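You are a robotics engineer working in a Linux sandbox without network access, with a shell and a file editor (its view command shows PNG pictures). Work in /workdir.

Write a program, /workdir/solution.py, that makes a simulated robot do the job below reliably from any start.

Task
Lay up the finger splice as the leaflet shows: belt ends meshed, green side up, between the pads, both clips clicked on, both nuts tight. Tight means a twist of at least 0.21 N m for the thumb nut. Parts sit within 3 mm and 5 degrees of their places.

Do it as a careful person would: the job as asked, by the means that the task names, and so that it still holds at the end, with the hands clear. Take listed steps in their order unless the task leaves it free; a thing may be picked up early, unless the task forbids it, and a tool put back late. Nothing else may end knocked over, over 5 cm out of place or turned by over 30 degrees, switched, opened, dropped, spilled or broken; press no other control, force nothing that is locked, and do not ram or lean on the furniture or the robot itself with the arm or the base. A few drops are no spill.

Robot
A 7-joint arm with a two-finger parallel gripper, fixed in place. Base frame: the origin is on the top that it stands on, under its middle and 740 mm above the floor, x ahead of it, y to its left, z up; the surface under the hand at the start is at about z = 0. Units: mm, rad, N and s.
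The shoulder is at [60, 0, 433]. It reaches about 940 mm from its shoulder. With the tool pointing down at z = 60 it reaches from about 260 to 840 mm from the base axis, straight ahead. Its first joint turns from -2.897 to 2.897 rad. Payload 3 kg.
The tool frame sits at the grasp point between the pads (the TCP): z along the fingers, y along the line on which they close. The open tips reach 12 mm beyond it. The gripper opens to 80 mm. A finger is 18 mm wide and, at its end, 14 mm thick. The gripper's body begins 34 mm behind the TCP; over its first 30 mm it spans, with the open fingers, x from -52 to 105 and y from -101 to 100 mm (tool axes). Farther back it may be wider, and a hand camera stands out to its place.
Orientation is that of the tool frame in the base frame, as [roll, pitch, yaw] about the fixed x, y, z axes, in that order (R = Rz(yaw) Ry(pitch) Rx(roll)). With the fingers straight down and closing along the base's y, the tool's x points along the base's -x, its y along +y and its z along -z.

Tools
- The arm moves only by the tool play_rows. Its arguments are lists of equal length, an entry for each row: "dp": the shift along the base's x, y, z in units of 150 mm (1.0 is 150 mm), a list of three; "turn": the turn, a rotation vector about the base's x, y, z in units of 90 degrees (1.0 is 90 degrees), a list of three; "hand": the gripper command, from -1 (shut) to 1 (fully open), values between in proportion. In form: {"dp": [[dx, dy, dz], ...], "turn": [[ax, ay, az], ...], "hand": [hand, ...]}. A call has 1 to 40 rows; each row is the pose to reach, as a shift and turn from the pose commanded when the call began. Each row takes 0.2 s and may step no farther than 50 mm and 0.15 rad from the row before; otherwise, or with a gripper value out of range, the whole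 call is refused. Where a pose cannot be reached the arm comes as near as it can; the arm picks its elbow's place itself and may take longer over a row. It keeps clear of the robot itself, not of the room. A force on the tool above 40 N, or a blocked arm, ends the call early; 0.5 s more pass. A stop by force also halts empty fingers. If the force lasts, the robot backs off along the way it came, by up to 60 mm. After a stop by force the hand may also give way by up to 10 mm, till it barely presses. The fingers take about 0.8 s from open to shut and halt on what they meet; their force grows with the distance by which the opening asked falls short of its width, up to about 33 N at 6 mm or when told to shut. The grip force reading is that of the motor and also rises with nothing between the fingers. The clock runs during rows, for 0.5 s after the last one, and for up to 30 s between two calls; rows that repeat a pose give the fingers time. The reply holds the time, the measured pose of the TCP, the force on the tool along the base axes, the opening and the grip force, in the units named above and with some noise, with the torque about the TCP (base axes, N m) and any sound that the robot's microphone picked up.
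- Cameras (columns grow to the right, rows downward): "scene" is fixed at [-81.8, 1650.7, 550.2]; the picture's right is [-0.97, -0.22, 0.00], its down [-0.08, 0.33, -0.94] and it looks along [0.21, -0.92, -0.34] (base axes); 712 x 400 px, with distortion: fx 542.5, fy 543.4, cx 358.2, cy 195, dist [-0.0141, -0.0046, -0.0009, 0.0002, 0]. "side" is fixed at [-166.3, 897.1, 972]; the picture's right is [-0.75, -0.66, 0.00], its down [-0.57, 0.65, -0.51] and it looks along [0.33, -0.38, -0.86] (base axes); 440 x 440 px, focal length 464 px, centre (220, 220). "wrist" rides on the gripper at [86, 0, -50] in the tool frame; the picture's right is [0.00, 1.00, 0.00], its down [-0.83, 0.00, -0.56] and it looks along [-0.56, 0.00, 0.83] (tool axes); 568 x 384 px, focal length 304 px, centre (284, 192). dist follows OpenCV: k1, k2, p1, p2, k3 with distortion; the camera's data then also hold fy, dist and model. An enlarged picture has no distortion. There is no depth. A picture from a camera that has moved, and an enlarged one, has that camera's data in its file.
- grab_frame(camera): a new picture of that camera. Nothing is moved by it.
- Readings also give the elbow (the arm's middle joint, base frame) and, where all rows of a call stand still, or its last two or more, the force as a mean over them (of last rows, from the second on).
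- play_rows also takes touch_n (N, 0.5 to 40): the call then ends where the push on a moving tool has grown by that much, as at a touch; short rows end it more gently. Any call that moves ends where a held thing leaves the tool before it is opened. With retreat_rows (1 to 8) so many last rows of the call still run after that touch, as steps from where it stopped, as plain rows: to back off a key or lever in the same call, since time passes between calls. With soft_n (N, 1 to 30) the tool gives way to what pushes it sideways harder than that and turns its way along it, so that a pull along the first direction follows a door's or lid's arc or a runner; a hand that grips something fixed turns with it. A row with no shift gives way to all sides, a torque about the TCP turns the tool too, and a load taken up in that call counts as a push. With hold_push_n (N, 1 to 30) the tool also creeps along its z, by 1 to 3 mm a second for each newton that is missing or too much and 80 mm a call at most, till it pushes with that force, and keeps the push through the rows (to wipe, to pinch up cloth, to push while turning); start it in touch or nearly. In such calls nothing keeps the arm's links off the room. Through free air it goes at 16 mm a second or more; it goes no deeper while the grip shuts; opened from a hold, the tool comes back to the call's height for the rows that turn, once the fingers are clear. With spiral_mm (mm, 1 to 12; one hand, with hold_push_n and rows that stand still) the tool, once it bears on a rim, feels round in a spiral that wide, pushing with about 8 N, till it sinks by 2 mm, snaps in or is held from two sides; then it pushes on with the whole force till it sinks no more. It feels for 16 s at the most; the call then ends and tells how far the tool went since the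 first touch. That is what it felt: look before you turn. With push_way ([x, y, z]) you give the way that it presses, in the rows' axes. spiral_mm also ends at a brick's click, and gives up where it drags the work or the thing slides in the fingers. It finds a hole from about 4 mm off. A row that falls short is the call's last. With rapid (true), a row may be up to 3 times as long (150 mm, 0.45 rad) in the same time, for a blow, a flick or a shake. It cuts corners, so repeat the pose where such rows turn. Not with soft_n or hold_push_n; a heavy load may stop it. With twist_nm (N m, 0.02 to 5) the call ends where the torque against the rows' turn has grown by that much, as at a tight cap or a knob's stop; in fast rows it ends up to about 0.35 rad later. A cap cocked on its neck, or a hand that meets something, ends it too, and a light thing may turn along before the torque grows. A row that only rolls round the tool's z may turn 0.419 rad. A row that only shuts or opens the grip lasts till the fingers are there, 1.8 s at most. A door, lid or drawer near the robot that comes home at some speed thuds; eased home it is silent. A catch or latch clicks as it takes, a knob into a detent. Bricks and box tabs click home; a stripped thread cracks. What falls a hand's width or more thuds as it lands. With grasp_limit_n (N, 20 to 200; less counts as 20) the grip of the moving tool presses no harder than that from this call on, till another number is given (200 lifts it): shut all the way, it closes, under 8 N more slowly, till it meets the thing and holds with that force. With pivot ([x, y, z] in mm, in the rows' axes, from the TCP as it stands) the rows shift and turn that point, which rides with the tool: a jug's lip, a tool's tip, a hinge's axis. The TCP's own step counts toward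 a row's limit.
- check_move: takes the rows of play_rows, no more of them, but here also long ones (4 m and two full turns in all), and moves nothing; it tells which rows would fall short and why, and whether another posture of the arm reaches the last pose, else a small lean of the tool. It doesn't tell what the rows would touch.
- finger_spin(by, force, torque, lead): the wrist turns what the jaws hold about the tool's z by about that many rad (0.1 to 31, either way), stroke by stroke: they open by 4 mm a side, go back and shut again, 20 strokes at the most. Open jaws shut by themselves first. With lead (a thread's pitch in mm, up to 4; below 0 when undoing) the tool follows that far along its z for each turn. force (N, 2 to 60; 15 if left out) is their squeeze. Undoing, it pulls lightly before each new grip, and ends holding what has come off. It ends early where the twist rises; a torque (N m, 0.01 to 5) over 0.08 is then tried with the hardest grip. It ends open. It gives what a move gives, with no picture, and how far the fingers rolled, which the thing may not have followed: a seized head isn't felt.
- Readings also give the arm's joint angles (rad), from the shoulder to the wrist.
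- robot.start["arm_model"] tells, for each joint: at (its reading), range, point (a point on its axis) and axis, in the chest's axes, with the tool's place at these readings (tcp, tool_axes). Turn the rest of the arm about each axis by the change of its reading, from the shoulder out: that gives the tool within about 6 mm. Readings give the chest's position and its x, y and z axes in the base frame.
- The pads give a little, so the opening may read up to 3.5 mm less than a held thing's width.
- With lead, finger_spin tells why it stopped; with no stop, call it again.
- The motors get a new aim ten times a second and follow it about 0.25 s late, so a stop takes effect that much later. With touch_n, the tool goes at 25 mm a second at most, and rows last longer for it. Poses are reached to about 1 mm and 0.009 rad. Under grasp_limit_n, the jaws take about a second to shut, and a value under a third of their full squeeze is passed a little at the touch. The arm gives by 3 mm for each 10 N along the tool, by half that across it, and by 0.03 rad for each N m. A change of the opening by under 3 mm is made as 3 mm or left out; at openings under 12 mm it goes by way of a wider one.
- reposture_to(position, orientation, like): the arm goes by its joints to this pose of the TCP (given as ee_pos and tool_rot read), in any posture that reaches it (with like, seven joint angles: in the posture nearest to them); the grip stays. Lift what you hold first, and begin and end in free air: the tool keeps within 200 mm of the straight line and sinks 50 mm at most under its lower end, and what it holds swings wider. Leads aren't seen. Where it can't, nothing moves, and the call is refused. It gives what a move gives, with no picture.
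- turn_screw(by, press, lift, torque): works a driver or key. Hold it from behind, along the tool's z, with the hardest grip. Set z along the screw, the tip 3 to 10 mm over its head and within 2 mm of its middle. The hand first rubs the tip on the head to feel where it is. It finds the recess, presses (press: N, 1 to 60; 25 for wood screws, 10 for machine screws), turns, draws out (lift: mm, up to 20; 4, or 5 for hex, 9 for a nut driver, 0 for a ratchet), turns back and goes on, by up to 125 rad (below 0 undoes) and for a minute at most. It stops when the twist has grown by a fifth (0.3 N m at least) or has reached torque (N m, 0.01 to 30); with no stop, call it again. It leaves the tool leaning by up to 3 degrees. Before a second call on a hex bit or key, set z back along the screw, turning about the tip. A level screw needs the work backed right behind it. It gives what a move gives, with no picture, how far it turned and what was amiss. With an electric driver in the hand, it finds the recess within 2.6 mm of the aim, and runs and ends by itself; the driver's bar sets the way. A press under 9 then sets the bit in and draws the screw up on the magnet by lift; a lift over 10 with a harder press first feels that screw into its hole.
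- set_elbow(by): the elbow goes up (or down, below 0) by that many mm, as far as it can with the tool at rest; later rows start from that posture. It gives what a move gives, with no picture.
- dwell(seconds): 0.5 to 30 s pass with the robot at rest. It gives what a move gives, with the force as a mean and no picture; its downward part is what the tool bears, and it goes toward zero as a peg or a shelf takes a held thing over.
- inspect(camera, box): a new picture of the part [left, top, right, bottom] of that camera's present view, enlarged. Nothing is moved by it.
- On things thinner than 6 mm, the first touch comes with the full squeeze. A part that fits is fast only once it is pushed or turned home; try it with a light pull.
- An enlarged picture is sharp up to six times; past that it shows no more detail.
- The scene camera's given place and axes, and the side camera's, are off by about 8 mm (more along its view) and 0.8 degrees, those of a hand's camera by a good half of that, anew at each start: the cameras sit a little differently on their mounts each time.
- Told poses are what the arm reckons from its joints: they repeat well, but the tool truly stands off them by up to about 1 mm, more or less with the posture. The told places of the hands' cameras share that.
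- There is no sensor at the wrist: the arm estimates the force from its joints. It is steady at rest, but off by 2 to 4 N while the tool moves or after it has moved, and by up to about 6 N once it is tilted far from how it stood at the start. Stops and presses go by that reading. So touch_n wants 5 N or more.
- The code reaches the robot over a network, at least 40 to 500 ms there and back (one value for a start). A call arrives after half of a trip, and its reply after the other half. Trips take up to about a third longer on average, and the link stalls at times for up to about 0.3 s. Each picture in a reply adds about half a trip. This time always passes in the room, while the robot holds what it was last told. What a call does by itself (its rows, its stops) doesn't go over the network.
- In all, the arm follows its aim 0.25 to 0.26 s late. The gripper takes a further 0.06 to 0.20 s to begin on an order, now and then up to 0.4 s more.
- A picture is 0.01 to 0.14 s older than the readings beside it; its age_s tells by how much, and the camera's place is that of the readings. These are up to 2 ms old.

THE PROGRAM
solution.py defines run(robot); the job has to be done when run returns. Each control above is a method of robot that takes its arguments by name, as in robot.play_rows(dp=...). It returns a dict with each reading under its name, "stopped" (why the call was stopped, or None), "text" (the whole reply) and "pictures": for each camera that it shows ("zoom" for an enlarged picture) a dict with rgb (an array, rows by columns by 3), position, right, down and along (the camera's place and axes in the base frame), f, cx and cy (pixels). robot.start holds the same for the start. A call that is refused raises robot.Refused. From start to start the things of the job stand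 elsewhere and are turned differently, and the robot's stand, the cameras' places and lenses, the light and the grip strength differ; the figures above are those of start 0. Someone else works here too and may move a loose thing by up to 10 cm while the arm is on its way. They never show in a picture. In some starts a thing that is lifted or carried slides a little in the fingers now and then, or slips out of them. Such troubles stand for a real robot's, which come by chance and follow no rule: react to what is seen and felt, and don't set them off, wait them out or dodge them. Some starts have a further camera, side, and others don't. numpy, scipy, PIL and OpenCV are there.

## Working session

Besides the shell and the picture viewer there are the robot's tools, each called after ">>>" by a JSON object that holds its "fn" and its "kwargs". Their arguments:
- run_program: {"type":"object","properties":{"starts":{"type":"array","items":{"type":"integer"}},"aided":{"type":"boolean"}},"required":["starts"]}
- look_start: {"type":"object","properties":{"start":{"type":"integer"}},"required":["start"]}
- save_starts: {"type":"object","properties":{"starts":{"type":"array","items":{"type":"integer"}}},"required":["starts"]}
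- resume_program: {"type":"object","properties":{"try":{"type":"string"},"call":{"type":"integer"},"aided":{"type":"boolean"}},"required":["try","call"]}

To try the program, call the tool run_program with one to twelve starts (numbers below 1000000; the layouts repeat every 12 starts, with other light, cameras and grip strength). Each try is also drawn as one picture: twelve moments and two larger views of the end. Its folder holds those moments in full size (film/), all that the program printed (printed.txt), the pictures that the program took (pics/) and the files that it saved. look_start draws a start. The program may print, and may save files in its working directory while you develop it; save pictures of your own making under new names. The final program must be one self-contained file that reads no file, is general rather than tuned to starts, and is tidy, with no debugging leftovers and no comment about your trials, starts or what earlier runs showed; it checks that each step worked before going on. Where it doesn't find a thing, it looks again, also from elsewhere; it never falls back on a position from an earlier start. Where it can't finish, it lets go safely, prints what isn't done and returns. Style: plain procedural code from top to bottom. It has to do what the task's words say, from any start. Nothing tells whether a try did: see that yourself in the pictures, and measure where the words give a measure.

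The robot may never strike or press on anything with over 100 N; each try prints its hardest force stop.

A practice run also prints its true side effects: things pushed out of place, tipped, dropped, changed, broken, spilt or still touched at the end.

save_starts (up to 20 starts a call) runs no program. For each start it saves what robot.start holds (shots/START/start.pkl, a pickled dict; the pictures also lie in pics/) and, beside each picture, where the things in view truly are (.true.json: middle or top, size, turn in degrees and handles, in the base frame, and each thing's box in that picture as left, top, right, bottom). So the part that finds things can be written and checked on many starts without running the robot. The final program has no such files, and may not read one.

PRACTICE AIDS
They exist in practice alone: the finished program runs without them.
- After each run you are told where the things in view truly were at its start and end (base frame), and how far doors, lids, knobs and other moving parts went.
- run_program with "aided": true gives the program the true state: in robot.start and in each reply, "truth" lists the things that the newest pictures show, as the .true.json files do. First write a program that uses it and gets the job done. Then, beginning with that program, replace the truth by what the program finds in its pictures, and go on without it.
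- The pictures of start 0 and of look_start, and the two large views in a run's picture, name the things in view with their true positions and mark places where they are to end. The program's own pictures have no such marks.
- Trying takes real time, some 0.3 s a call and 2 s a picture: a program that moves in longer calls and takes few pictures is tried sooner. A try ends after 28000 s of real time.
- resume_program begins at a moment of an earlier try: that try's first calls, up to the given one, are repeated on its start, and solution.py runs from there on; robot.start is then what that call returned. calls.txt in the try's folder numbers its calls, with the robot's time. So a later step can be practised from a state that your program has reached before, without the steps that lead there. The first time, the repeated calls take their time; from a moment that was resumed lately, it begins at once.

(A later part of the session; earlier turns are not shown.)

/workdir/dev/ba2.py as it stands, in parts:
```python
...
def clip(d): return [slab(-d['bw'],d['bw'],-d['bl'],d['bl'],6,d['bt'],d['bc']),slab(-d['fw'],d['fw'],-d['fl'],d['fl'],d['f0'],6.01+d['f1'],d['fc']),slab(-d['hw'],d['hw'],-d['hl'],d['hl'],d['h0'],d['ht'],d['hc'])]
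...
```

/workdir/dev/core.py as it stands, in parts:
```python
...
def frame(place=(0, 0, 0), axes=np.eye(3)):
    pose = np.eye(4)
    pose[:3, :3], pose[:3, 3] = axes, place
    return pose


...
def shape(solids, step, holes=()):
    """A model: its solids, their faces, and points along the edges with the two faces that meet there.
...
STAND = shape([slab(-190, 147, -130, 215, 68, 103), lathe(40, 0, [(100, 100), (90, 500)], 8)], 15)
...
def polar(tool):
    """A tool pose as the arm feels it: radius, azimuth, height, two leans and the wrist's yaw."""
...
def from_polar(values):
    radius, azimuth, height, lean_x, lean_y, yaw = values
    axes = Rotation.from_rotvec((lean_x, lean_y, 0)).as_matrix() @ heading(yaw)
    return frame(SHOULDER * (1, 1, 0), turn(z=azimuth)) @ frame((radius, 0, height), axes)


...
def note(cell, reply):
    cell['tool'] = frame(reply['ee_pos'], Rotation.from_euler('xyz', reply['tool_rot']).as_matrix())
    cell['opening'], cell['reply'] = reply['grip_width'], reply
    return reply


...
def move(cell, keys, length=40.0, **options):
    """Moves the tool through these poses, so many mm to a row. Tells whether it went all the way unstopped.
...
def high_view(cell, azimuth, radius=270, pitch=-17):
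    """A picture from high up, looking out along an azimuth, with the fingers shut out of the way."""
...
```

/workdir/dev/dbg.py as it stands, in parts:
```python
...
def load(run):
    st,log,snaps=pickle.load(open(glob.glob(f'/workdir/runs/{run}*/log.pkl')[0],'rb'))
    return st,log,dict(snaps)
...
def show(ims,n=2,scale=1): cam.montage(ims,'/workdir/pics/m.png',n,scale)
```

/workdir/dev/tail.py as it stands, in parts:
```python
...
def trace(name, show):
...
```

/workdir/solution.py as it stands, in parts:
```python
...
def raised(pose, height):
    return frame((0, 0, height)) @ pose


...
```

>>> {"fn": "run_program", "kwargs": {"starts": [5,6,7,8,10,11,24,31]}}

```text
start 5: the program ran to its end; ended at 1147 s after 604 calls; force stops 0; side effects: none; picture: runs/028_start5/film.png
truly, at the start (base frame, mm): fingered belt end middle [608.0, 409.0, 17.0], turned -108.0 degrees; silicone pad middle [193.0, 31.0, 5.0], turned -14.0 degrees; fingered belt end middle [679.0, 386.0, 17.0], turned -108.0 degrees; silicone pad middle [225.0, -55.0, 5.0], turned -113.0 degrees; pressure plate middle [540.0, -26.0, 6.0], turned 155.0 degrees; hold-down clip middle [775.0, 190.0, 9.0], turned 50.0 degrees; thumb nut middle [311.0, -67.0, 9.0], turned -105.0 degrees; hold-down clip middle [818.0, 344.0, 9.0], turned -46.0 degrees; thumb nut middle [243.0, -138.0, 9.0], turned -168.0 degrees; belt rest middle [646.0, 406.0, 7.0], turned -108.0 degrees
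truly, at the end (base frame, mm): fingered belt end middle [528.0, 203.0, 28.0], turned -135.0 degrees; silicone pad middle [481.0, 156.0, 21.0], turned -135.0 degrees; fingered belt end middle [434.0, 109.0, 28.0], turned 45.0 degrees; silicone pad middle [481.0, 156.0, 36.0], turned 46.0 degrees; pressure plate middle [481.0, 156.0, 47.0], turned 45.0 degrees; hold-down clip middle [567.0, 242.0, 46.0], turned -135.0 degrees; thumb nut middle [515.0, 122.0, 69.0], turned 102.0 degrees; hold-down clip middle [395.0, 69.0, 46.0], turned 46.0 degrees; thumb nut middle [447.0, 190.0, 69.0], turned -68.0 degrees; belt rest middle [646.0, 407.0, 7.0], turned -108.0 degrees; leaflet middle [757.0, -61.0, 133.0], turned -134.0 degrees
solution.py:1500: UserWarning: Gimbal lock detected. Setting third angle to zero since it is not possible to uniquely determine all angles.
  s = show(cell, r, *a)
The splice is laid up.

start 6: the program ran to its end; ended at 343 s after 184 calls; force stops 0; side effects: none; picture: runs/028_start6/film.png
truly, at the start (base frame, mm): fingered belt end middle [598.0, 355.0, 17.0], turned -154.0 degrees; silicone pad middle [191.0, 23.0, 5.0], turned -119.0 degrees; fingered belt end middle [630.0, 288.0, 17.0], turned -154.0 degrees; silicone pad middle [143.0, -133.0, 5.0], turned 68.0 degrees; pressure plate middle [464.0, -50.0, 6.0], turned 30.0 degrees; hold-down clip middle [576.0, 98.0, 14.0], turned -158.0 degrees; thumb nut middle [244.0, -213.0, 9.0], turned -133.0 degrees; hold-down clip middle [680.0, 125.0, 9.0], turned 108.0 degrees; thumb nut middle [98.0, -221.0, 9.0], turned 137.0 degrees; leaflet middle [612.0, -234.0, 133.0], turned -135.0 degrees
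truly, at the end (base frame, mm): fingered belt end middle [501.0, 98.0, 33.0], turned -19.0 degrees; silicone pad middle [410.0, 85.0, 21.0], turned -135.0 degrees; fingered belt end middle [457.0, 132.0, 29.0], turned -135.0 degrees; silicone pad middle [143.0, -133.0, 5.0], turned 68.0 degrees; pressure plate middle [464.0, -50.0, 6.0], turned 30.0 degrees; hold-down clip middle [577.0, 98.0, 14.0], turned -158.0 degrees; thumb nut middle [244.0, -213.0, 9.0], turned -133.0 degrees; hold-down clip middle [680.0, 125.0, 9.0], turned 108.0 degrees; thumb nut middle [98.0, -221.0, 9.0], turned 137.0 degrees
Stopped: no belt was found. Not done: right belt end, left clip, right clip, upper pad, pressure plate, back nut, front nut

start 7: the program ran to its end; ended at 39 s after 37 calls; force stops 0; side effects: none; picture: runs/028_start7/film.png
truly, at the start (base frame, mm): fingered belt end middle [131.0, 784.0, 17.0], turned -109.0 degrees; silicone pad middle [78.0, 310.0, 5.0], turned -125.0 degrees; fingered belt end middle [201.0, 760.0, 17.0], turned -109.0 degrees; silicone pad middle [192.0, 77.0, 5.0], turned -101.0 degrees; pressure plate middle [372.0, 382.0, 6.0], turned -131.0 degrees; hold-down clip middle [369.0, 687.0, 14.0], turned -95.0 degrees; thumb nut middle [290.0, 155.0, 9.0], turned -4.0 degrees; hold-down clip middle [432.0, 738.0, 9.0], turned -81.0 degrees; thumb nut middle [414.0, 133.0, 9.0], turned -124.0 degrees
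truly, at the end (base frame, mm): fingered belt end middle [131.0, 784.0, 17.0], turned -109.0 degrees; silicone pad middle [78.0, 310.0, 5.0], turned -125.0 degrees; fingered belt end middle [201.0, 760.0, 17.0], turned -109.0 degrees; silicone pad middle [192.0, 77.0, 5.0], turned -101.0 degrees; pressure plate middle [372.0, 382.0, 6.0], turned -131.0 degrees; hold-down clip middle [369.0, 687.0, 14.0], turned -95.0 degrees; thumb nut middle [290.0, 155.0, 9.0], turned -4.0 degrees; hold-down clip middle [432.0, 738.0, 9.0], turned -81.0 degrees; thumb nut middle [414.0, 133.0, 9.0], turned -124.0 degrees
Stopped: the jig could not be measured. Not done: lower pad, left belt end, right belt end, left clip, right clip, upper pad, pressure plate, back nut, front nut

start 8: the program ran to its end; ended at 379 s after 199 calls; force stops 0; side effects: none; picture: runs/028_start8/film.png
truly, at the start (base frame, mm): fingered belt end middle [590.0, 573.0, 17.0], turned -111.0 degrees; silicone pad middle [268.0, 229.0, 5.0], turned -96.0 degrees; fingered belt end middle [659.0, 547.0, 17.0], turned -111.0 degrees; silicone pad middle [186.0, 142.0, 5.0], turned -155.0 degrees; pressure plate middle [508.0, 109.0, 6.0], turned -106.0 degrees; hold-down clip middle [633.0, 301.0, 14.0], turned -136.0 degrees; thumb nut middle [375.0, -5.0, 9.0], turned -123.0 degrees; hold-down clip middle [715.0, 413.0, 9.0], turned -94.0 degrees; thumb nut middle [281.0, 13.0, 9.0], turned -167.0 degrees
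truly, at the end (base frame, mm): fingered belt end middle [528.0, 344.0, 29.0], turned -135.0 degrees; silicone pad middle [481.0, 297.0, 21.0], turned 45.0 degrees; fingered belt end middle [473.0, 321.0, 40.0], turned 66.0 degrees; silicone pad middle [186.0, 142.0, 5.0], turned -155.0 degrees; pressure plate middle [508.0, 109.0, 6.0], turned -106.0 degrees; hold-down clip middle [633.0, 301.0, 14.0], turned -136.0 degrees; thumb nut middle [375.0, -5.0, 9.0], turned -123.0 degrees; hold-down clip middle [715.0, 413.0, 9.0], turned -94.0 degrees; thumb nut middle [281.0, 13.0, 9.0], turned -167.0 degrees
Stopped: no belt was found. Not done: right belt end, left clip, right clip, upper pad, pressure plate, back nut, front nut

start 10: the program ran to its end; ended at 1117 s after 608 calls; force stops 0; side effects: none; picture: runs/028_start10/film.png
truly, at the start (base frame, mm): fingered belt end middle [591.0, 470.0, 17.0], turned -124.0 degrees; silicone pad middle [319.0, 153.0, 5.0], turned -168.0 degrees; fingered belt end middle [652.0, 429.0, 17.0], turned -124.0 degrees; silicone pad middle [211.0, 109.0, 5.0], turned -139.0 degrees; pressure plate middle [521.0, -31.0, 6.0], turned 115.0 degrees; hold-down clip middle [766.0, 171.0, 9.0], turned -77.0 degrees; thumb nut middle [354.0, -172.0, 9.0], turned -146.0 degrees; hold-down clip middle [840.0, 309.0, 9.0], turned 50.0 degrees; thumb nut middle [239.0, -109.0, 9.0], turned -149.0 degrees; leaflet middle [747.0, -69.0, 133.0], turned -132.0 degrees; belt rest middle [626.0, 457.0, 7.0], turned -124.0 degrees
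truly, at the end (base frame, mm): fingered belt end middle [435.0, 109.0, 28.0], turned 45.0 degrees; silicone pad middle [481.0, 155.0, 21.0], turned 45.0 degrees; fingered belt end middle [528.0, 202.0, 28.0], turned -135.0 degrees; silicone pad middle [480.0, 155.0, 36.0], turned 45.0 degrees; pressure plate middle [481.0, 156.0, 47.0], turned 45.0 degrees; hold-down clip middle [567.0, 242.0, 46.0], turned -135.0 degrees; thumb nut middle [515.0, 122.0, 69.0], turned 170.0 degrees; hold-down clip middle [395.0, 69.0, 46.0], turned -135.0 degrees; thumb nut middle [447.0, 190.0, 69.0], turned -33.0 degrees; belt rest middle [627.0, 456.0, 7.0], turned -124.0 degrees; leaflet middle [747.0, -69.0, 133.0], turned -132.0 degrees
The splice is laid up.

start 11: the program ran to its end; ended at 1363 s after 525 calls; force stops 0; side effects: none; picture: runs/028_start11/film.png
truly, at the start (base frame, mm): fingered belt end middle [758.0, -187.0, 17.0], turned 177.0 degrees; silicone pad middle [219.0, -228.0, 5.0], turned 107.0 degrees; fingered belt end middle [754.0, -261.0, 17.0], turned 177.0 degrees; silicone pad middle [64.0, -331.0, 5.0], turned 171.0 degrees; pressure plate middle [271.0, -24.0, 6.0], turned -109.0 degrees; hold-down clip middle [674.0, -435.0, 14.0], turned 167.0 degrees; thumb nut middle [233.0, -297.0, 9.0], turned 177.0 degrees; hold-down clip middle [767.0, -414.0, 9.0], turned 30.0 degrees; thumb nut middle [5.0, -230.0, 9.0], turned -7.0 degrees
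truly, at the end (base frame, mm): fingered belt end middle [384.0, -230.0, 28.0], turned 0.0 degrees; silicone pad middle [450.0, -230.0, 21.0], turned 180.0 degrees; fingered belt end middle [517.0, -230.0, 28.0], turned -180.0 degrees; silicone pad middle [450.0, -230.0, 36.0], turned 0.0 degrees; pressure plate middle [450.0, -231.0, 47.0], turned 0.0 degrees; hold-down clip middle [572.0, -230.0, 46.0], turned 0.0 degrees; thumb nut middle [450.0, -278.0, 69.0], turned 116.0 degrees; hold-down clip middle [328.0, -230.0, 46.0], turned -180.0 degrees; thumb nut middle [396.0, -194.0, 25.0], turned 69.0 degrees; leaflet middle [379.0, -503.0, 133.0], turned -170.0 degrees; belt rest middle [765.0, -227.0, 7.0], turned 177.0 degrees
Stopped: the nut would not go in. Not done: front nut

start 24: the program ran to its end; ended at 782 s after 419 calls; force stops 0; side effects: none; picture: runs/028_start24/film.png
truly, at the start (base frame, mm): fingered belt end middle [119.0, 717.0, 17.0], turned -51.0 degrees; silicone pad middle [131.0, 269.0, 5.0], turned -39.0 degrees; fingered belt end middle [176.0, 763.0, 17.0], turned -51.0 degrees; silicone pad middle [242.0, 49.0, 5.0], turned 158.0 degrees; pressure plate middle [376.0, -34.0, 6.0], turned 65.0 degrees; hold-down clip middle [363.0, 694.0, 14.0], turned -77.0 degrees; thumb nut middle [379.0, 233.0, 9.0], turned -58.0 degrees; hold-down clip middle [348.0, 619.0, 14.0], turned -118.0 degrees; thumb nut middle [274.0, 154.0, 9.0], turned -57.0 degrees
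truly, at the end (base frame, mm): fingered belt end middle [230.0, 516.0, 28.0], turned -90.0 degrees; silicone pad middle [230.0, 451.0, 21.0], turned 90.0 degrees; fingered belt end middle [230.0, 385.0, 28.0], turned 90.0 degrees; silicone pad middle [229.0, 450.0, 36.0], turned 90.0 degrees; pressure plate middle [230.0, 450.0, 47.0], turned -90.0 degrees; hold-down clip middle [230.0, 328.0, 46.0], turned -90.0 degrees; thumb nut middle [278.0, 450.0, 69.0], turned -158.0 degrees; hold-down clip middle [230.0, 572.0, 46.0], turned 90.0 degrees; thumb nut middle [182.0, 450.0, 69.0], turned 33.0 degrees; belt rest middle [142.0, 747.0, 7.0], turned -51.0 degrees; leaflet middle [567.0, 428.0, 133.0], turned -101.0 degrees
The splice is laid up.

start 31: the program ran to its end; ended at 422 s after 240 calls; force stops 0; side effects: none; picture: runs/028_start31/film.png
truly, at the start (base frame, mm): fingered belt end middle [131.0, 784.0, 17.0], turned -109.0 degrees; silicone pad middle [78.0, 310.0, 5.0], turned -125.0 degrees; fingered belt end middle [201.0, 760.0, 17.0], turned -109.0 degrees; silicone pad middle [192.0, 77.0, 5.0], turned -101.0 degrees; pressure plate middle [372.0, 382.0, 6.0], turned -131.0 degrees; hold-down clip middle [369.0, 687.0, 14.0], turned -95.0 degrees; thumb nut middle [290.0, 155.0, 9.0], turned -4.0 degrees; hold-down clip middle [432.0, 738.0, 9.0], turned -81.0 degrees; thumb nut middle [414.0, 133.0, 9.0], turned -124.0 degrees
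truly, at the end (base frame, mm): fingered belt end middle [131.0, 784.0, 17.0], turned -109.0 degrees; silicone pad middle [44.0, 470.0, 20.0], turned 52.0 degrees; fingered belt end middle [201.0, 760.0, 17.0], turned -109.0 degrees; silicone pad middle [192.0, 77.0, 5.0], turned -101.0 degrees; pressure plate middle [372.0, 382.0, 6.0], turned -131.0 degrees; hold-down clip middle [369.0, 687.0, 14.0], turned -95.0 degrees; thumb nut middle [290.0, 155.0, 9.0], turned -4.0 degrees; hold-down clip middle [432.0, 738.0, 9.0], turned -81.0 degrees; thumb nut middle [414.0, 133.0, 9.0], turned -124.0 degrees; belt rest middle [169.0, 781.0, 7.0], turned -109.0 degrees
Stopped: the pad would not go in. Not done: lower pad, left belt end, right belt end, left clip, right clip, upper pad, pressure plate, back nut, front nut
```

```bash
cd /workdir; cat > dev/f.sh <<'E'
#!/bin/bash
# f.sh RUN STEP [width]
sed -n "/STEP $2/,/STEP $(($2+1))/p" /workdir/runs/$1/trace.txt | sed -E 's/ +/ /g; s/choose_grasp/cg/; s/look_again/la/; s/check_hold/ch/' | grep -v TOUCH | cut -c1-${3:-140}
E
chmod +x dev/f.sh; cut -c1-200 runs/028_start7/trace.txt | head; echo; dev/f.sh 028_start31 0 | head -24; cat > /tmp/u3.py <<'E'
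import sys; sys.path.insert(0,'/workdir/dev')
from dbg import *
L=load('028_start7')
for n in range(14):
    name,kw,rep=L[1][n]; print(n+1,name,rep if isinstance(rep,str) else (rep.get('ee_pos'),rep.get('joint angles'),rep['stopped']))
E
python3 /tmp/u3.py
```

```text
[1 2s] REFUSED reposture_to it found no way there; nothing moved
[3 4s]   ! play_rows out of reach, approached as far as the arm can: row 4 (row 4: the arm would meet the robot's body; short by 23.0 mm and 0.07 rad) [-1.5, -0.2, -0.9]
[3 4s] REFUSED reposture_to it found no way there; nothing moved
[5 6s]   ! play_rows out of reach, approached as far as the arm can: row 2 (row 2: the arm would meet the robot's body; short by 30.0 mm and 0.105 rad) [-1.3, -0.2, -0.7]
[5 6s] REFUSED reposture_to it found no way there; nothing moved
[7 8s]   ! play_rows out of reach, approached as far as the arm can: row 2 (row 2: the arm would meet the robot's body; short by 29.0 mm and 0.105 rad) [-1.4, -0.6, -0.5]
[8 8s] REFUSED reposture_to it found no way there; nothing moved
[10 10s]   ! play_rows out of reach, approached as far as the arm can: row 2 (row 2: the arm would meet the robot's body; short by 36.0 mm and 0.017 rad) [-1.2, -0.8, -0.5]
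[10 10s] REFUSED reposture_to it found no way there; nothing moved
[12 12s]   ! play_rows out of reach, approached as far as the arm can: row 2 (row 2: the arm would meet the robot's body; short by 36.0 mm and 0.017 rad) [-1.2, -0.9, -0.5]

[25 50s] STEP 0 pad
[27 66s] tidy_arm done 
[28 66s] cg pad polar [315.85 88.28 17.9 -8.39 5.44 57.13] w 56 open 78 cost 2.6 final True 
[30 70s] la True [ 77.7 309.8 5.1][ 0. -0. 55.7] 
[33 77s] grip True opening 52.5 held [ 7.3 0.1 14.7][-170. 0.1 -89.8] 
[35 79s] ch True [ 7.7 0.1 14.6][-170. -0. -89.1] sup 1.00 
[37 81s] FORCED DROP at [-51.7 78.5 77.3][ 0.8 -0.3 -15.2]
[44 94s] find_near pad near [141.5 401.3 90.5] -> [146. 478.6 19.7][-90. 0. -96.6] in jig [28.1 83.8 19.5][-89.9 -0. 173.4] off [113.95 24.9
[45 94s] cg pad polar [486.24 79.81 24.25 -0.04 -0.01 93.59] w 56 open 78 cost 0.0 final False 
[47 101s] la True [146. 478.6 19.8][-89.5 0.1 -96.5] 
[50 108s] grip True opening 53.2 held [0. 0.3 4.9][90.1 0.2 89.9] 
[57 121s] set_down [ 44.8 470.6 20. ][ -90.1 0. -126.6] 
[58 121s] cg pad polar [470.83 91.85 24.52 0.05 -0.08 51.53] w 56 open 78 cost 0.0 final False 
[60 124s] la True [ 44.7 470.7 20.1][ -89.8 -0. -126.9] 
[63 130s] grip True opening 53.0 held [-0. -0.1 5.2][90. -0.3 90.1] 
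[70 143s] set_down [ 44.5 470.3 20.2][ -89.8 0.1 -126.9] 
[71 143s] cg pad polar [470.53 91.89 24.7 -0.19 0.02 51.24] w 56 open 78 cost 0.0 final False 
[73 145s] la True [ 44.6 470. 20.2][ -89.8 -0. -126.8] 
[76 151s] grip True opening 53.2 held [0. 0.1 4.6][89.9 -0.2 89.9] 
[83 164s] set_down [ 44.8 471. 20.2][ -89.8 -0. -126.7] 
[84 164s] cg pad polar [471.27 91.85 24.68 -0.12 0.13 51.43] w 56 open 78 cost 0.0 final False 
[86 166s] la True [ 44.8 471.1 20.2][ -89.9 0. -126.7] 
[89 173s] grip True opening 53.2 held [0.8 0.5 5.2][89.8 -0.1 89.9] 
[96 186s] set_down [ 45. 471. 20.4][ -90. 0. -126.7] 
1 play_rows ([-79.5, 325.5, 420.1], [0.866, -1.061, 0.937, 2.606, 0.785, 1.414, 1.295], None)
2 reposture_to it found no way there; nothing moved
3 play_rows ([-40.4, 337.2, 444.0], [0.555, -1.255, 0.962, 2.517, 0.859, 1.663, 0.904], None)
4 reposture_to it found no way there; nothing moved
5 play_rows ([-40.6, 337.1, 443.9], [0.555, -1.257, 0.962, 2.517, 0.86, 1.663, 0.906], None)
6 reposture_to it found no way there; nothing moved
7 play_rows ([-39.4, 337.0, 444.6], [0.555, -1.255, 0.96, 2.517, 0.857, 1.663, 0.904], None)
8 grab_frame (None, None, None)
9 reposture_to it found no way there; nothing moved
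10 play_rows ([-39.5, 337.1, 444.6], [0.555, -1.255, 0.96, 2.517, 0.857, 1.663, 0.904], None)
11 reposture_to it found no way there; nothing moved
12 play_rows ([-39.5, 337.1, 444.6], [0.555, -1.255, 0.96, 2.517, 0.857, 1.663, 0.904], None)
13 reposture_to it found no way there; nothing moved
14 play_rows ([-39.5, 337.1, 444.6], [0.555, -1.255, 0.96, 2.517, 0.857, 1.663, 0.904], None)
```

```bash
cd /workdir; ls shots | tr '\n' ' '; cat > /tmp/u5.py <<'E'
import sys; sys.path.insert(0,'/workdir/dev')
from dbg import *
import re,os
seen={}
for f in sorted(glob.glob('/workdir/shots/*/start.pkl')):
    s=pickle.load(open(f,'rb')); seen[int(f.split('/')[-2])]=s
for k,s in sorted(seen.items()):
    T=frame(s['ee_pos'],Rotation.from_euler('xyz',s['tool_rot']).as_matrix())
    print(k,np.round(polar(T)[[0,1,2,5]]),np.round(s['joint angles'],2),np.round(s['elbow']))
E
python3 /tmp/u5.py
```

```text
0 1 10 11 2 3 4 5 6 7 8 9 0 [388.  57. 288. -57.] [ 0.96 -0.22  0.04  2.74  0.01  0.62  0.98] [ 63.  10. 759.]
1 [457.   0. 359.  -0.] [-0.01 -0.18  0.02  2.47  0.    0.85  0.  ] [ 86.   1. 759.]
2 [426.  -6. 336.   6.] [ 0.01 -0.23 -0.12  2.59 -0.04  0.78 -0.08] [ 68. -10. 759.]
3 [490.  12. 317. -12.] [ 0.21 -0.01  0.    2.4   0.    0.75  0.21] [139.  17. 750.]
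4 [443.  46. 332. -46.] [ 0.78 -0.17  0.04  2.54  0.01  0.77  0.81] [ 78.  22. 758.]
5 [501.  44. 302. -44.] [ 0.77  0.05 -0.    2.37  0.    0.72  0.77] [131.  68. 744.]
6 [485. -27. 312.  27.] [-0.46 -0.01 -0.01  2.42  0.    0.73 -0.48] [130. -36. 750.]
7 [ 355.  113.  301. -113.] [ 0.85 -0.89  1.22  2.76  0.98  1.06  1.27] [-148. -121.  653.]
8 [501.  52. 336. -52.] [ 0.89 -0.01  0.01  2.35  0.    0.8   0.9 ] [109.  62. 750.]
9 [426.   7. 293.  -7.] [ 0.08 -0.13  0.05  2.63  0.01  0.64  0.12] [101.   7. 757.]
10 [473.  21. 296. -21.] [ 0.36 -0.01 -0.    2.48  0.    0.67  0.36] [134.  28. 750.]
11 [427.  13. 307. -13.] [ 0.18 -0.16  0.04  2.62  0.01  0.69  0.22] [ 89.   9. 758.]
```

View /workdir/runs/028_start7/film.png

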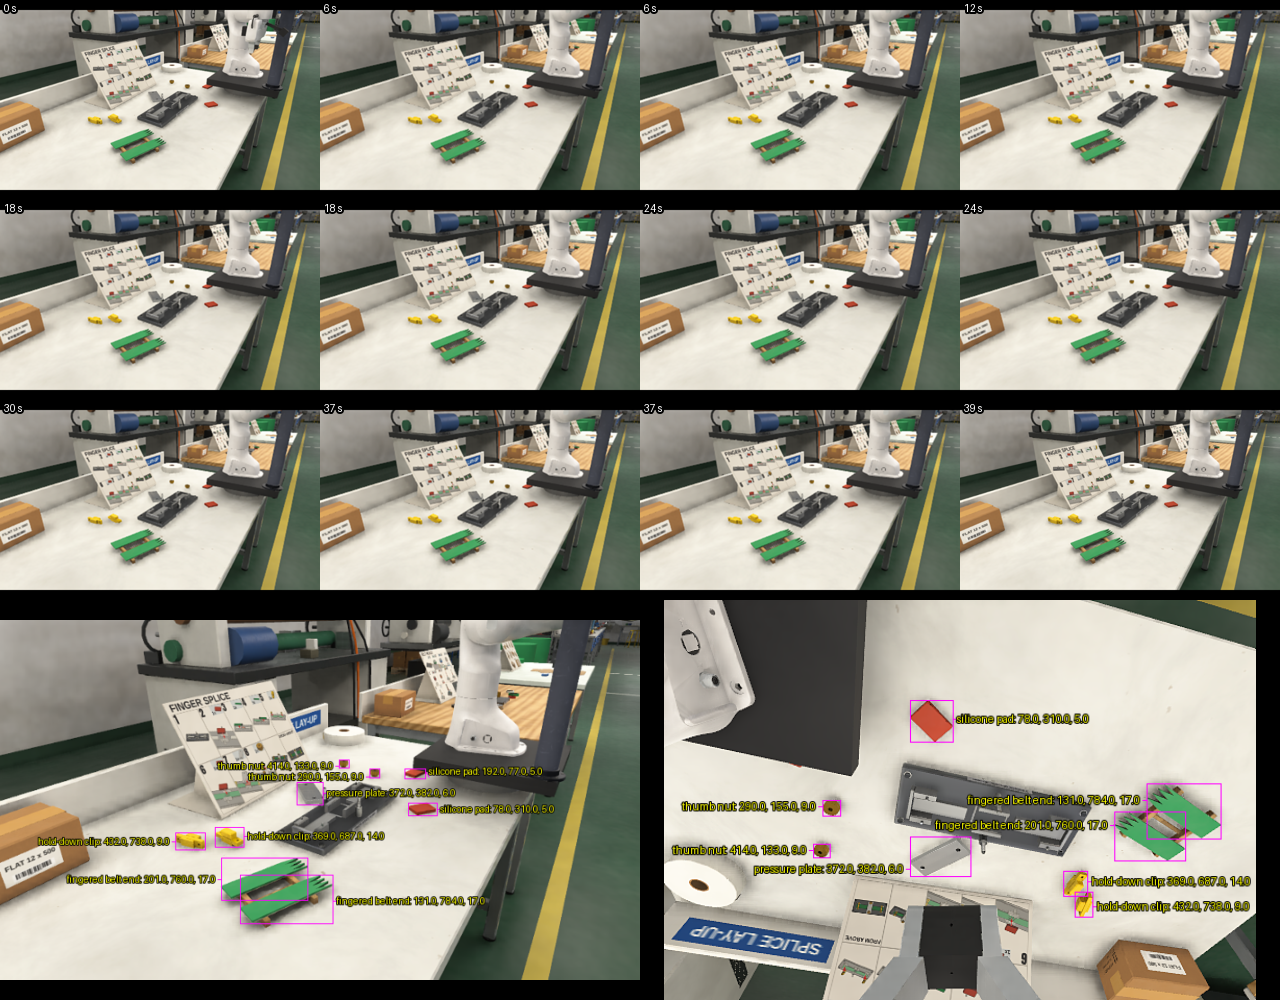

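```bash
cd /workdir; cp dev/core.py solution.py; cat >> solution.py <<'E'

def run(robot):
    cell = dict(robot=robot, hand=1.0, held=None, loose=[], laid=[], tall=[(STAND, np.eye(4))])
    note(cell, robot.start)
    picture = robot.start['pictures']['wrist']
    cell['aim'] = cell['tool']
    cell['mount'] = inv(cell['tool']) @ frame(picture['position'], np.c_[picture['right'], picture['down'], picture['along']])
    def st(s): print(s, np.round(polar(cell['tool'])[[0,1,2,5]]), np.round(cell['reply']['joint angles'],2), np.round(cell['reply']['elbow']), cell['reply']['stopped'], 'short' in cell['reply']['text'])
    st('start')
    _, az, z, _, _, yaw = polar(cell['aim'])
    goal = frame(from_polar((500, np.clip(az,-50,50), 420, 0, 0, 0))[:3,3], cell['aim'][:3,:3])
    move(cell, [frame(cell['aim'][:3,3]*(1,1,0)+(0,0,max(z,320)), cell['aim'][:3,:3]), goal]); st('out')
    high_view(cell, 64); st('view')
E
```

```text
(no output)
```

>>> {"fn": "run_program", "kwargs": {"starts": [7,43,55,67]}}

```text
start 7: the program ran to its end; ended at 8 s after 8 calls; force stops 0; side effects: none; picture: runs/029_start7/film.png
truly, at the start (base frame, mm): fingered belt end middle [131.0, 784.0, 17.0], turned -109.0 degrees; silicone pad middle [78.0, 310.0, 5.0], turned -125.0 degrees; fingered belt end middle [201.0, 760.0, 17.0], turned -109.0 degrees; silicone pad middle [192.0, 77.0, 5.0], turned -101.0 degrees; pressure plate middle [372.0, 382.0, 6.0], turned -131.0 degrees; hold-down clip middle [369.0, 687.0, 14.0], turned -95.0 degrees; thumb nut middle [290.0, 155.0, 9.0], turned -4.0 degrees; hold-down clip middle [432.0, 738.0, 9.0], turned -81.0 degrees; thumb nut middle [414.0, 133.0, 9.0], turned -124.0 degrees
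truly, at the end (base frame, mm): fingered belt end middle [131.0, 784.0, 17.0], turned -109.0 degrees; silicone pad middle [78.0, 310.0, 5.0], turned -125.0 degrees; fingered belt end middle [201.0, 760.0, 17.0], turned -109.0 degrees; silicone pad middle [192.0, 77.0, 5.0], turned -101.0 degrees; pressure plate middle [372.0, 382.0, 6.0], turned -131.0 degrees; hold-down clip middle [369.0, 687.0, 14.0], turned -95.0 degrees; thumb nut middle [290.0, 155.0, 9.0], turned -4.0 degrees; hold-down clip middle [432.0, 738.0, 9.0], turned -81.0 degrees; thumb nut middle [414.0, 133.0, 9.0], turned -124.0 degrees
start [ 355.  113.  301. -113.] [ 0.85 -0.89  1.22  2.76  0.98  1.06  1.27] [-148. -121.  653.] None False
out [ 343.  104.  333. -104.] [ 0.53 -1.44  1.22  2.72  1.19  1.59  0.92] [-246.  -90.  503.] None True
view [ 342.  104.  334. -104.] [ 0.52 -1.46  1.22  2.72  1.2   1.61  0.92] [-248.  -88.  495.] None True

start 43: the program ran to its end; ended at 5 s after 3 calls; force stops 0; side effects: none; picture: runs/029_start43/film.png
truly, at the start (base frame, mm): fingered belt end middle [131.0, 784.0, 17.0], turned -109.0 degrees; silicone pad middle [78.0, 310.0, 5.0], turned -125.0 degrees; fingered belt end middle [201.0, 760.0, 17.0], turned -109.0 degrees; silicone pad middle [192.0, 77.0, 5.0], turned -101.0 degrees; pressure plate middle [372.0, 382.0, 6.0], turned -131.0 degrees; hold-down clip middle [369.0, 687.0, 14.0], turned -95.0 degrees; thumb nut middle [290.0, 155.0, 9.0], turned -4.0 degrees; hold-down clip middle [432.0, 738.0, 9.0], turned -81.0 degrees; thumb nut middle [414.0, 133.0, 9.0], turned -124.0 degrees; leaflet middle [567.0, 419.0, 133.0], turned -87.0 degrees
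truly, at the end (base frame, mm): fingered belt end middle [131.0, 784.0, 17.0], turned -109.0 degrees; silicone pad middle [78.0, 310.0, 5.0], turned -125.0 degrees; fingered belt end middle [201.0, 760.0, 17.0], turned -109.0 degrees; silicone pad middle [192.0, 77.0, 5.0], turned -101.0 degrees; pressure plate middle [372.0, 382.0, 6.0], turned -131.0 degrees; hold-down clip middle [369.0, 687.0, 14.0], turned -95.0 degrees; thumb nut middle [290.0, 155.0, 9.0], turned -4.0 degrees; hold-down clip middle [432.0, 738.0, 9.0], turned -81.0 degrees; thumb nut middle [414.0, 133.0, 9.0], turned -124.0 degrees
start [507.  29. 264. -29.] [0.51 0.14 0.   2.37 0.   0.63 0.51] [171.  62. 734.] None False
out [500.  29. 420. -29.] [ 0.5  -0.13  0.01  2.25  0.    1.02  0.51] [ 96.  21. 757.] None False
view [340.  64. 598.  -0.] [ 1.08 -0.47  0.03  2.08  0.01  1.83 -0.01] [ 25. -61. 752.] None False

start 55: the program ran to its end; ended at 7 s after 3 calls; force stops 0; side effects: none; picture: runs/029_start55/film.png
truly, at the start (base frame, mm): fingered belt end middle [131.0, 784.0, 17.0], turned -109.0 degrees; silicone pad middle [78.0, 310.0, 5.0], turned -125.0 degrees; fingered belt end middle [201.0, 760.0, 17.0], turned -109.0 degrees; silicone pad middle [192.0, 77.0, 5.0], turned -101.0 degrees; pressure plate middle [372.0, 382.0, 6.0], turned -131.0 degrees; hold-down clip middle [369.0, 687.0, 14.0], turned -95.0 degrees; thumb nut middle [290.0, 155.0, 9.0], turned -4.0 degrees; hold-down clip middle [432.0, 738.0, 9.0], turned -81.0 degrees; thumb nut middle [414.0, 133.0, 9.0], turned -124.0 degrees
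truly, at the end (base frame, mm): fingered belt end middle [131.0, 784.0, 17.0], turned -109.0 degrees; silicone pad middle [78.0, 310.0, 5.0], turned -125.0 degrees; fingered belt end middle [201.0, 760.0, 17.0], turned -109.0 degrees; silicone pad middle [192.0, 77.0, 5.0], turned -101.0 degrees; pressure plate middle [372.0, 382.0, 6.0], turned -131.0 degrees; hold-down clip middle [369.0, 687.0, 14.0], turned -95.0 degrees; thumb nut middle [290.0, 155.0, 9.0], turned -4.0 degrees; hold-down clip middle [432.0, 738.0, 9.0], turned -81.0 degrees; thumb nut middle [414.0, 133.0, 9.0], turned -124.0 degrees
start [ 406.  110.  293. -110.] [ 1.4  -0.22  0.54  2.68  0.18  0.65  1.78] [ 19.   9. 757.] None False
out [501.  50. 420. -50.] [ 1.03 -0.13 -0.15  2.24 -0.02  1.02  0.89] [ 92.  28. 757.] None False
view [335.  64. 598.  -0.] [ 1.08 -0.49  0.03  2.09  0.01  1.83 -0.01] [ 23. -66. 751.] None False

start 67: the program ran to its end; ended at 4 s after 3 calls; force stops 0; side effects: none; picture: runs/029_start67/film.png
truly, at the start (base frame, mm): fingered belt end middle [131.0, 784.0, 17.0], turned -109.0 degrees; silicone pad middle [78.0, 310.0, 5.0], turned -125.0 degrees; fingered belt end middle [201.0, 760.0, 17.0], turned -109.0 degrees; silicone pad middle [192.0, 77.0, 5.0], turned -101.0 degrees; pressure plate middle [372.0, 381.0, 6.0], turned -131.0 degrees; hold-down clip middle [369.0, 687.0, 14.0], turned -95.0 degrees; thumb nut middle [290.0, 155.0, 9.0], turned -4.0 degrees; hold-down clip middle [432.0, 738.0, 9.0], turned -81.0 degrees; thumb nut middle [414.0, 132.0, 9.0], turned -124.0 degrees; leaflet middle [567.0, 419.0, 133.0], turned -87.0 degrees
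truly, at the end (base frame, mm): fingered belt end middle [131.0, 784.0, 17.0], turned -109.0 degrees; silicone pad middle [78.0, 310.0, 5.0], turned -125.0 degrees; fingered belt end middle [201.0, 760.0, 17.0], turned -109.0 degrees; silicone pad middle [192.0, 77.0, 5.0], turned -101.0 degrees; pressure plate middle [372.0, 381.0, 6.0], turned -131.0 degrees; hold-down clip middle [369.0, 687.0, 14.0], turned -95.0 degrees; thumb nut middle [290.0, 155.0, 9.0], turned -4.0 degrees; hold-down clip middle [432.0, 738.0, 9.0], turned -81.0 degrees; thumb nut middle [414.0, 132.0, 9.0], turned -124.0 degrees
start [459.  58. 268. -58.] [1.01 0.02 0.01 2.53 0.   0.59 1.02] [106.  75. 748.] None False
out [500.  50. 420. -50.] [ 0.92 -0.13 -0.04  2.25 -0.01  1.02  0.88] [ 88.  30. 757.] None False
view [336.  64. 598.   0.] [ 1.1  -0.48  0.01  2.09  0.    1.83 -0.01] [ 26. -66. 751.] None False
```

```bash
cd /workdir; python3 - <<'E'
t=open('solution.py').read()
i=t.index("    goal = frame(from_polar((500, np.clip(az,-50,50)")
t=t[:i]+'''    r = note(cell, robot.set_elbow(by=150)); st('elbow'); print(r['text'][:200].replace('\\n',' | '))
    move(cell, [from_polar((480, az, 380, 0, 0, polar(cell['aim'])[5]))]); st('out')
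    r = note(cell, robot.set_elbow(by=150)); st('elbow')
    high_view(cell, 64); st('view')
'''
open('solution.py','w').write(t)
E
```

```text
(no output)
```

>>> {"fn": "run_program", "kwargs": {"starts": [7]}}

```text
start 7: the program ran to its end; ended at 13 s after 10 calls; force stops 0; side effects: none; picture: runs/030_start7/film.png
truly, at the start (base frame, mm): fingered belt end middle [131.0, 784.0, 17.0], turned -109.0 degrees; silicone pad middle [78.0, 310.0, 5.0], turned -125.0 degrees; fingered belt end middle [201.0, 760.0, 17.0], turned -109.0 degrees; silicone pad middle [192.0, 77.0, 5.0], turned -101.0 degrees; pressure plate middle [372.0, 382.0, 6.0], turned -131.0 degrees; hold-down clip middle [369.0, 687.0, 14.0], turned -95.0 degrees; thumb nut middle [290.0, 155.0, 9.0], turned -4.0 degrees; hold-down clip middle [432.0, 738.0, 9.0], turned -81.0 degrees; thumb nut middle [414.0, 133.0, 9.0], turned -124.0 degrees
truly, at the end (base frame, mm): fingered belt end middle [131.0, 784.0, 17.0], turned -109.0 degrees; silicone pad middle [78.0, 310.0, 5.0], turned -125.0 degrees; fingered belt end middle [201.0, 760.0, 17.0], turned -109.0 degrees; silicone pad middle [192.0, 77.0, 5.0], turned -101.0 degrees; pressure plate middle [372.0, 382.0, 6.0], turned -131.0 degrees; hold-down clip middle [369.0, 687.0, 14.0], turned -95.0 degrees; thumb nut middle [290.0, 155.0, 9.0], turned -4.0 degrees; hold-down clip middle [432.0, 738.0, 9.0], turned -81.0 degrees; thumb nut middle [414.0, 133.0, 9.0], turned -124.0 degrees
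start [ 355.  113.  301. -113.] [ 0.85 -0.89  1.22  2.76  0.98  1.06  1.27] [-148. -121.  653.] None False
elbow [ 355.  113.  301. -113.] [ 0.85 -0.89  1.22  2.76  0.98  1.06  1.27] [-148. -121.  653.] None False
time: 1.0 | ee_pos: [-80.1, 325.8, 301.2] | tool_rot: [3.14, 0.005, -3.138] | ft_force: [0.0, -0.1, 0.1] | ft_torque: [0.01, 0.0, 0.0] | grip_width: 80.0 | grasp_force: 0.1 | joint angles: [0.853, -0.892, 1.222, 2.
out [ 480.  113.  380. -113.] [ 0.37 -1.16  1.31  2.27  1.09  1.5   1.2 ] [-231.  -27.  579.] None False
elbow [ 480.  113.  380. -113.] [ 0.37 -1.16  1.31  2.27  1.09  1.49  1.2 ] [-231.  -27.  579.] None False
view [420.  93. 469. -67.] [-0.22 -1.62  0.96  2.17  1.11  2.16  0.16] [-236.  134.  465.] None True
```

```bash
cd /workdir; head -5 runs/008_start7/calls.txt | cut -c1-250; python3 - <<'E'
t=open('solution.py').read()
i=t.index("    r = note(cell, robot.set_elbow(by=150)); st('elbow'); print")
t=t[:i]+'''    r = note(cell, robot.set_elbow(by=40)); st('elbow'); print([l for l in r['text'].split('\\n') if not l.startswith(('time', 'ee_pos', 'tool_rot', 'ft_', 'grip_', 'grasp_', 'joint', 'chest'))])
    def tryit(name, v, like):
        tool = from_polar(v)
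        kw = dict(like=[np.radians(v[1]), 0.0, 0.0, 2.1, 0.0, 1.2, -np.radians(v[5])]) if like else {}
        try:
            note(cell, robot.reposture_to(position=tool[:3, 3].tolist(), orientation=Rotation.from_matrix(tool[:3, :3]).as_euler('xyz').tolist(), **kw))
            cell['aim'] = tool
            st(name); return True
        except robot.Refused as e: print(name, 'refused')
    for name, v, like in (('far', (450, 60, 370, 0, 0, 0), 1), ('far2', (450, 60, 370, 0, 0, -60), 1), ('mid', (450, 90, 370, 0, 0, -90), 1), ('same', (400, 113, 320, 0, 0, -113), 1), ('nolike', (450, 60, 370, 0, 0, -60), 0)):
        if tryit(name, v, like): break
    high_view(cell, 64); st('view')
'''
open('solution.py','w').write(t)
E
```

```text
1 1.8 s play_rows
2 3.6 s play_rows
3 4.0 s grab_frame
4 5.2 s play_rows
5 5.7 s grab_frame
```

>>> {"fn": "run_program", "kwargs": {"starts": [7]}}

```text
start 7: the program crashed; ended at 3 s after 6 calls; force stops 0; side effects: none; picture: runs/031_start7/film.png
truly, at the start (base frame, mm): fingered belt end middle [131.0, 784.0, 17.0], turned -109.0 degrees; silicone pad middle [78.0, 310.0, 5.0], turned -125.0 degrees; fingered belt end middle [201.0, 760.0, 17.0], turned -109.0 degrees; silicone pad middle [192.0, 77.0, 5.0], turned -101.0 degrees; pressure plate middle [372.0, 382.0, 6.0], turned -131.0 degrees; hold-down clip middle [369.0, 687.0, 14.0], turned -95.0 degrees; thumb nut middle [290.0, 155.0, 9.0], turned -4.0 degrees; hold-down clip middle [432.0, 738.0, 9.0], turned -81.0 degrees; thumb nut middle [414.0, 133.0, 9.0], turned -124.0 degrees
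truly, at the end (base frame, mm): fingered belt end middle [131.0, 784.0, 17.0], turned -109.0 degrees; silicone pad middle [78.0, 310.0, 5.0], turned -125.0 degrees; fingered belt end middle [201.0, 760.0, 17.0], turned -109.0 degrees; silicone pad middle [192.0, 77.0, 5.0], turned -101.0 degrees; pressure plate middle [372.0, 382.0, 6.0], turned -131.0 degrees; hold-down clip middle [369.0, 687.0, 14.0], turned -95.0 degrees; thumb nut middle [290.0, 155.0, 9.0], turned -4.0 degrees; hold-down clip middle [432.0, 738.0, 9.0], turned -81.0 degrees; thumb nut middle [414.0, 133.0, 9.0], turned -124.0 degrees
start [ 355.  113.  301. -113.] [ 0.85 -0.89  1.22  2.76  0.98  1.06  1.27] [-148. -121.  653.] None False
elbow [ 355.  113.  301. -113.] [ 0.85 -0.89  1.22  2.76  0.98  1.06  1.27] [-148. -121.  653.] None False
['elbow: [-148.0, -121.1, 652.9]', 'out of reach, approached as far as the arm can: row 1']
far refused
far2 refused
mid refused
same refused
nolike refused
Traceback (most recent call last):
  File "solution.py", line 1483, in run
    high_view(cell, 64); st('view')
    ~~~~~~~~~^^^^^^^^^^
  File "solution.py", line 813, in high_view
    rise(cell)
    ~~~~^^^^^^
  File "solution.py", line 792, in rise
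    if not travel(cell, from_polar((480, azimuth, 340, 0, -0.4, np.clip(yaw, -100, 190)))):
           ~~~~~~^^^^^^^^^^^^^^^^^^^^^^^^^^^^^^^^^^^^^^^^^^^^^^^^^^^^^^^^^^^^^^^^^^^^^^^^^
  File "solution.py", line 779, in travel
    keys = clear_route(cell, goal)
  File "solution.py", line 768, in clear_route
    things = surroundings(cell)
  File "solution.py", line 752, in surroundings
    return fixtures(cell) + [(SHAPES[part['kind']], part['pose']) for part in cell['loose'] if part is not but]
           ~~~~~~~~^^^^^^
  File "solution.py", line 583, in fixtures
    return [(JIG, cell['jig'])] + cell['tall'] + cell['laid']
                  ~~~~^^^^^^^
KeyError: 'jig'
```

```bash
cd /workdir; cat > /tmp/u6.py <<'E'
import sys; sys.path.insert(0,'/workdir/dev')
from dbg import *
s=pickle.load(open('/workdir/shots/7/start.pkl','rb'))
am=s['arm_model']
print(am if not isinstance(am,dict) else {k:(v if k!='joints' else None) for k,v in am.items()})
J=am['joints'] if isinstance(am,dict) and 'joints' in am else None
if J:
  for j in J: print(j)
ims=[]
for k in ('scene','side'):
    if k in s['pictures']: ims.append(s['pictures'][k]['rgb'])
show([cv2.resize(i,(int(i.shape[1]*500/i.shape[0]),500)) for i in ims][:1],1)
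print(list(s['pictures']))
E
python3 /tmp/u6.py | cut -c1-900
```

```text
{'at': [0.85364, -0.89186, 1.22173, 2.7571, 0.98192, 1.06517, 1.26728], 'range': [[-2.86234, 2.86234], [-1.72788, 1.72788], [-2.86234, 2.86234], [0.10472, 3.03687], [-2.86234, 2.86234], [-0.57596, 3.12414], [-3.64774, 2.07694]], 'point': [[60.0, 0.0, 0.0], [60.0, 0.0, 0.0], [-101.6, -185.4, 198.5], [-148.4, -121.1, 220.4], [-107.2, 241.5, 75.1], [-107.2, 241.5, 75.1], [-80.6, 325.6, -31.7]], 'axis': [[0.0, 0.0, 1.0], [-0.7537, 0.6572, 0.0], [-0.5115, -0.5866, 0.628], [-0.6456, -0.2199, -0.7313], [0.2614, 0.8362, -0.4822], [-0.9553, 0.2957, -0.005], [0.0055, 0.0009, -1.0]], 'slides': [False, False, False, False, False, False, False], 'tcp': [-80.1, 325.7, -131.7], 'tool_axes': [[-1.0, -0.0034, -0.0055], [-0.0034, 1.0, 0.0009], [0.0055, 0.0009, -1.0]]}
['scene', 'wrist', 'side']
```

View /workdir/pics/m.png

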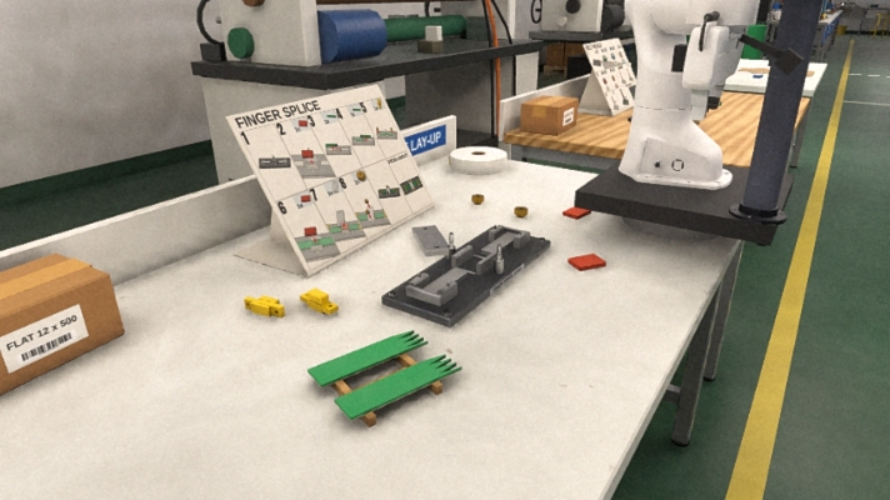

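```bash
cd /workdir; cat > /tmp/u6.py <<'E'
import sys; sys.path.insert(0,'/workdir/dev')
from dbg import *
s=pickle.load(open('/workdir/shots/7/start.pkl','rb'))
p=s['pictures']['scene']
def ray(u,v): return np.array(p['along'])+np.array(p['right'])*(u-p['cx'])/p['f']+np.array(p['down'])*(v-p['cy'])/p['f']
k=p['rgb'].shape[0]/500
P=np.array(p['position'])
for u in (730,757,786):
    r=ray(u*k,213*k); print(P+r*(105-P[2])/r[2])
r=ray(800*k,0); print(P+r*(160-P[1])/r[1])
ims=[s['pictures'][k]['rgb'] for k in('side','wrist')]
show([cv2.resize(i,(660,446)) if i.shape[0]!=i.shape[1] else cv2.copyMakeBorder(cv2.resize(i,(446,446)),0,0,0,214,0) for i in ims],2)
E
python3 /tmp/u6.py
```

```text
[-129.36  173.38  105.  ]
[-168.28  148.03  105.  ]
[-210.08  120.8   105.  ]
[-162.65  160.    442.45]
```

View /workdir/pics/m.png

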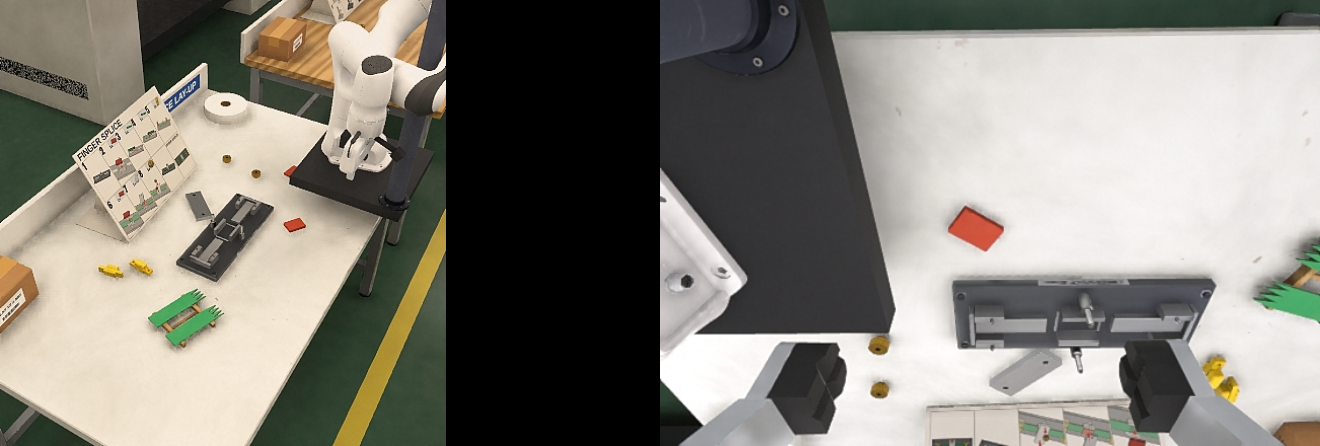

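```bash
cd /workdir; python3 - <<'E'
t=open('solution.py').read()
i=t.index("    r = note(cell, robot.set_elbow(by=40))")
j=t.index("    def tryit")
k=t.index("    for name, v, like in (('far'")
t=t[:i]+t[j:k]+'''    cell['jig'] = frame((0, 0, -500))
    yaw = polar(cell['aim'])[5]
    move(cell, [raised(cell['aim'], 420 - z)]); st('up')
    for a in (120, 135, 150, 165, 180, 200, 220, 240, 260, 280):
        yaw = min(0, yaw + 20)
        move(cell, [from_polar((480, a, 420, 0, 0, yaw))]); st(a)
        if a > 230 and tryit('rep', (450, a - 360 + 10, 420, 0, 0, 0), 1): break
    high_view(cell, -65); st('view')
'''
open('solution.py','w').write(t)
E
```

```text
(no output)
```

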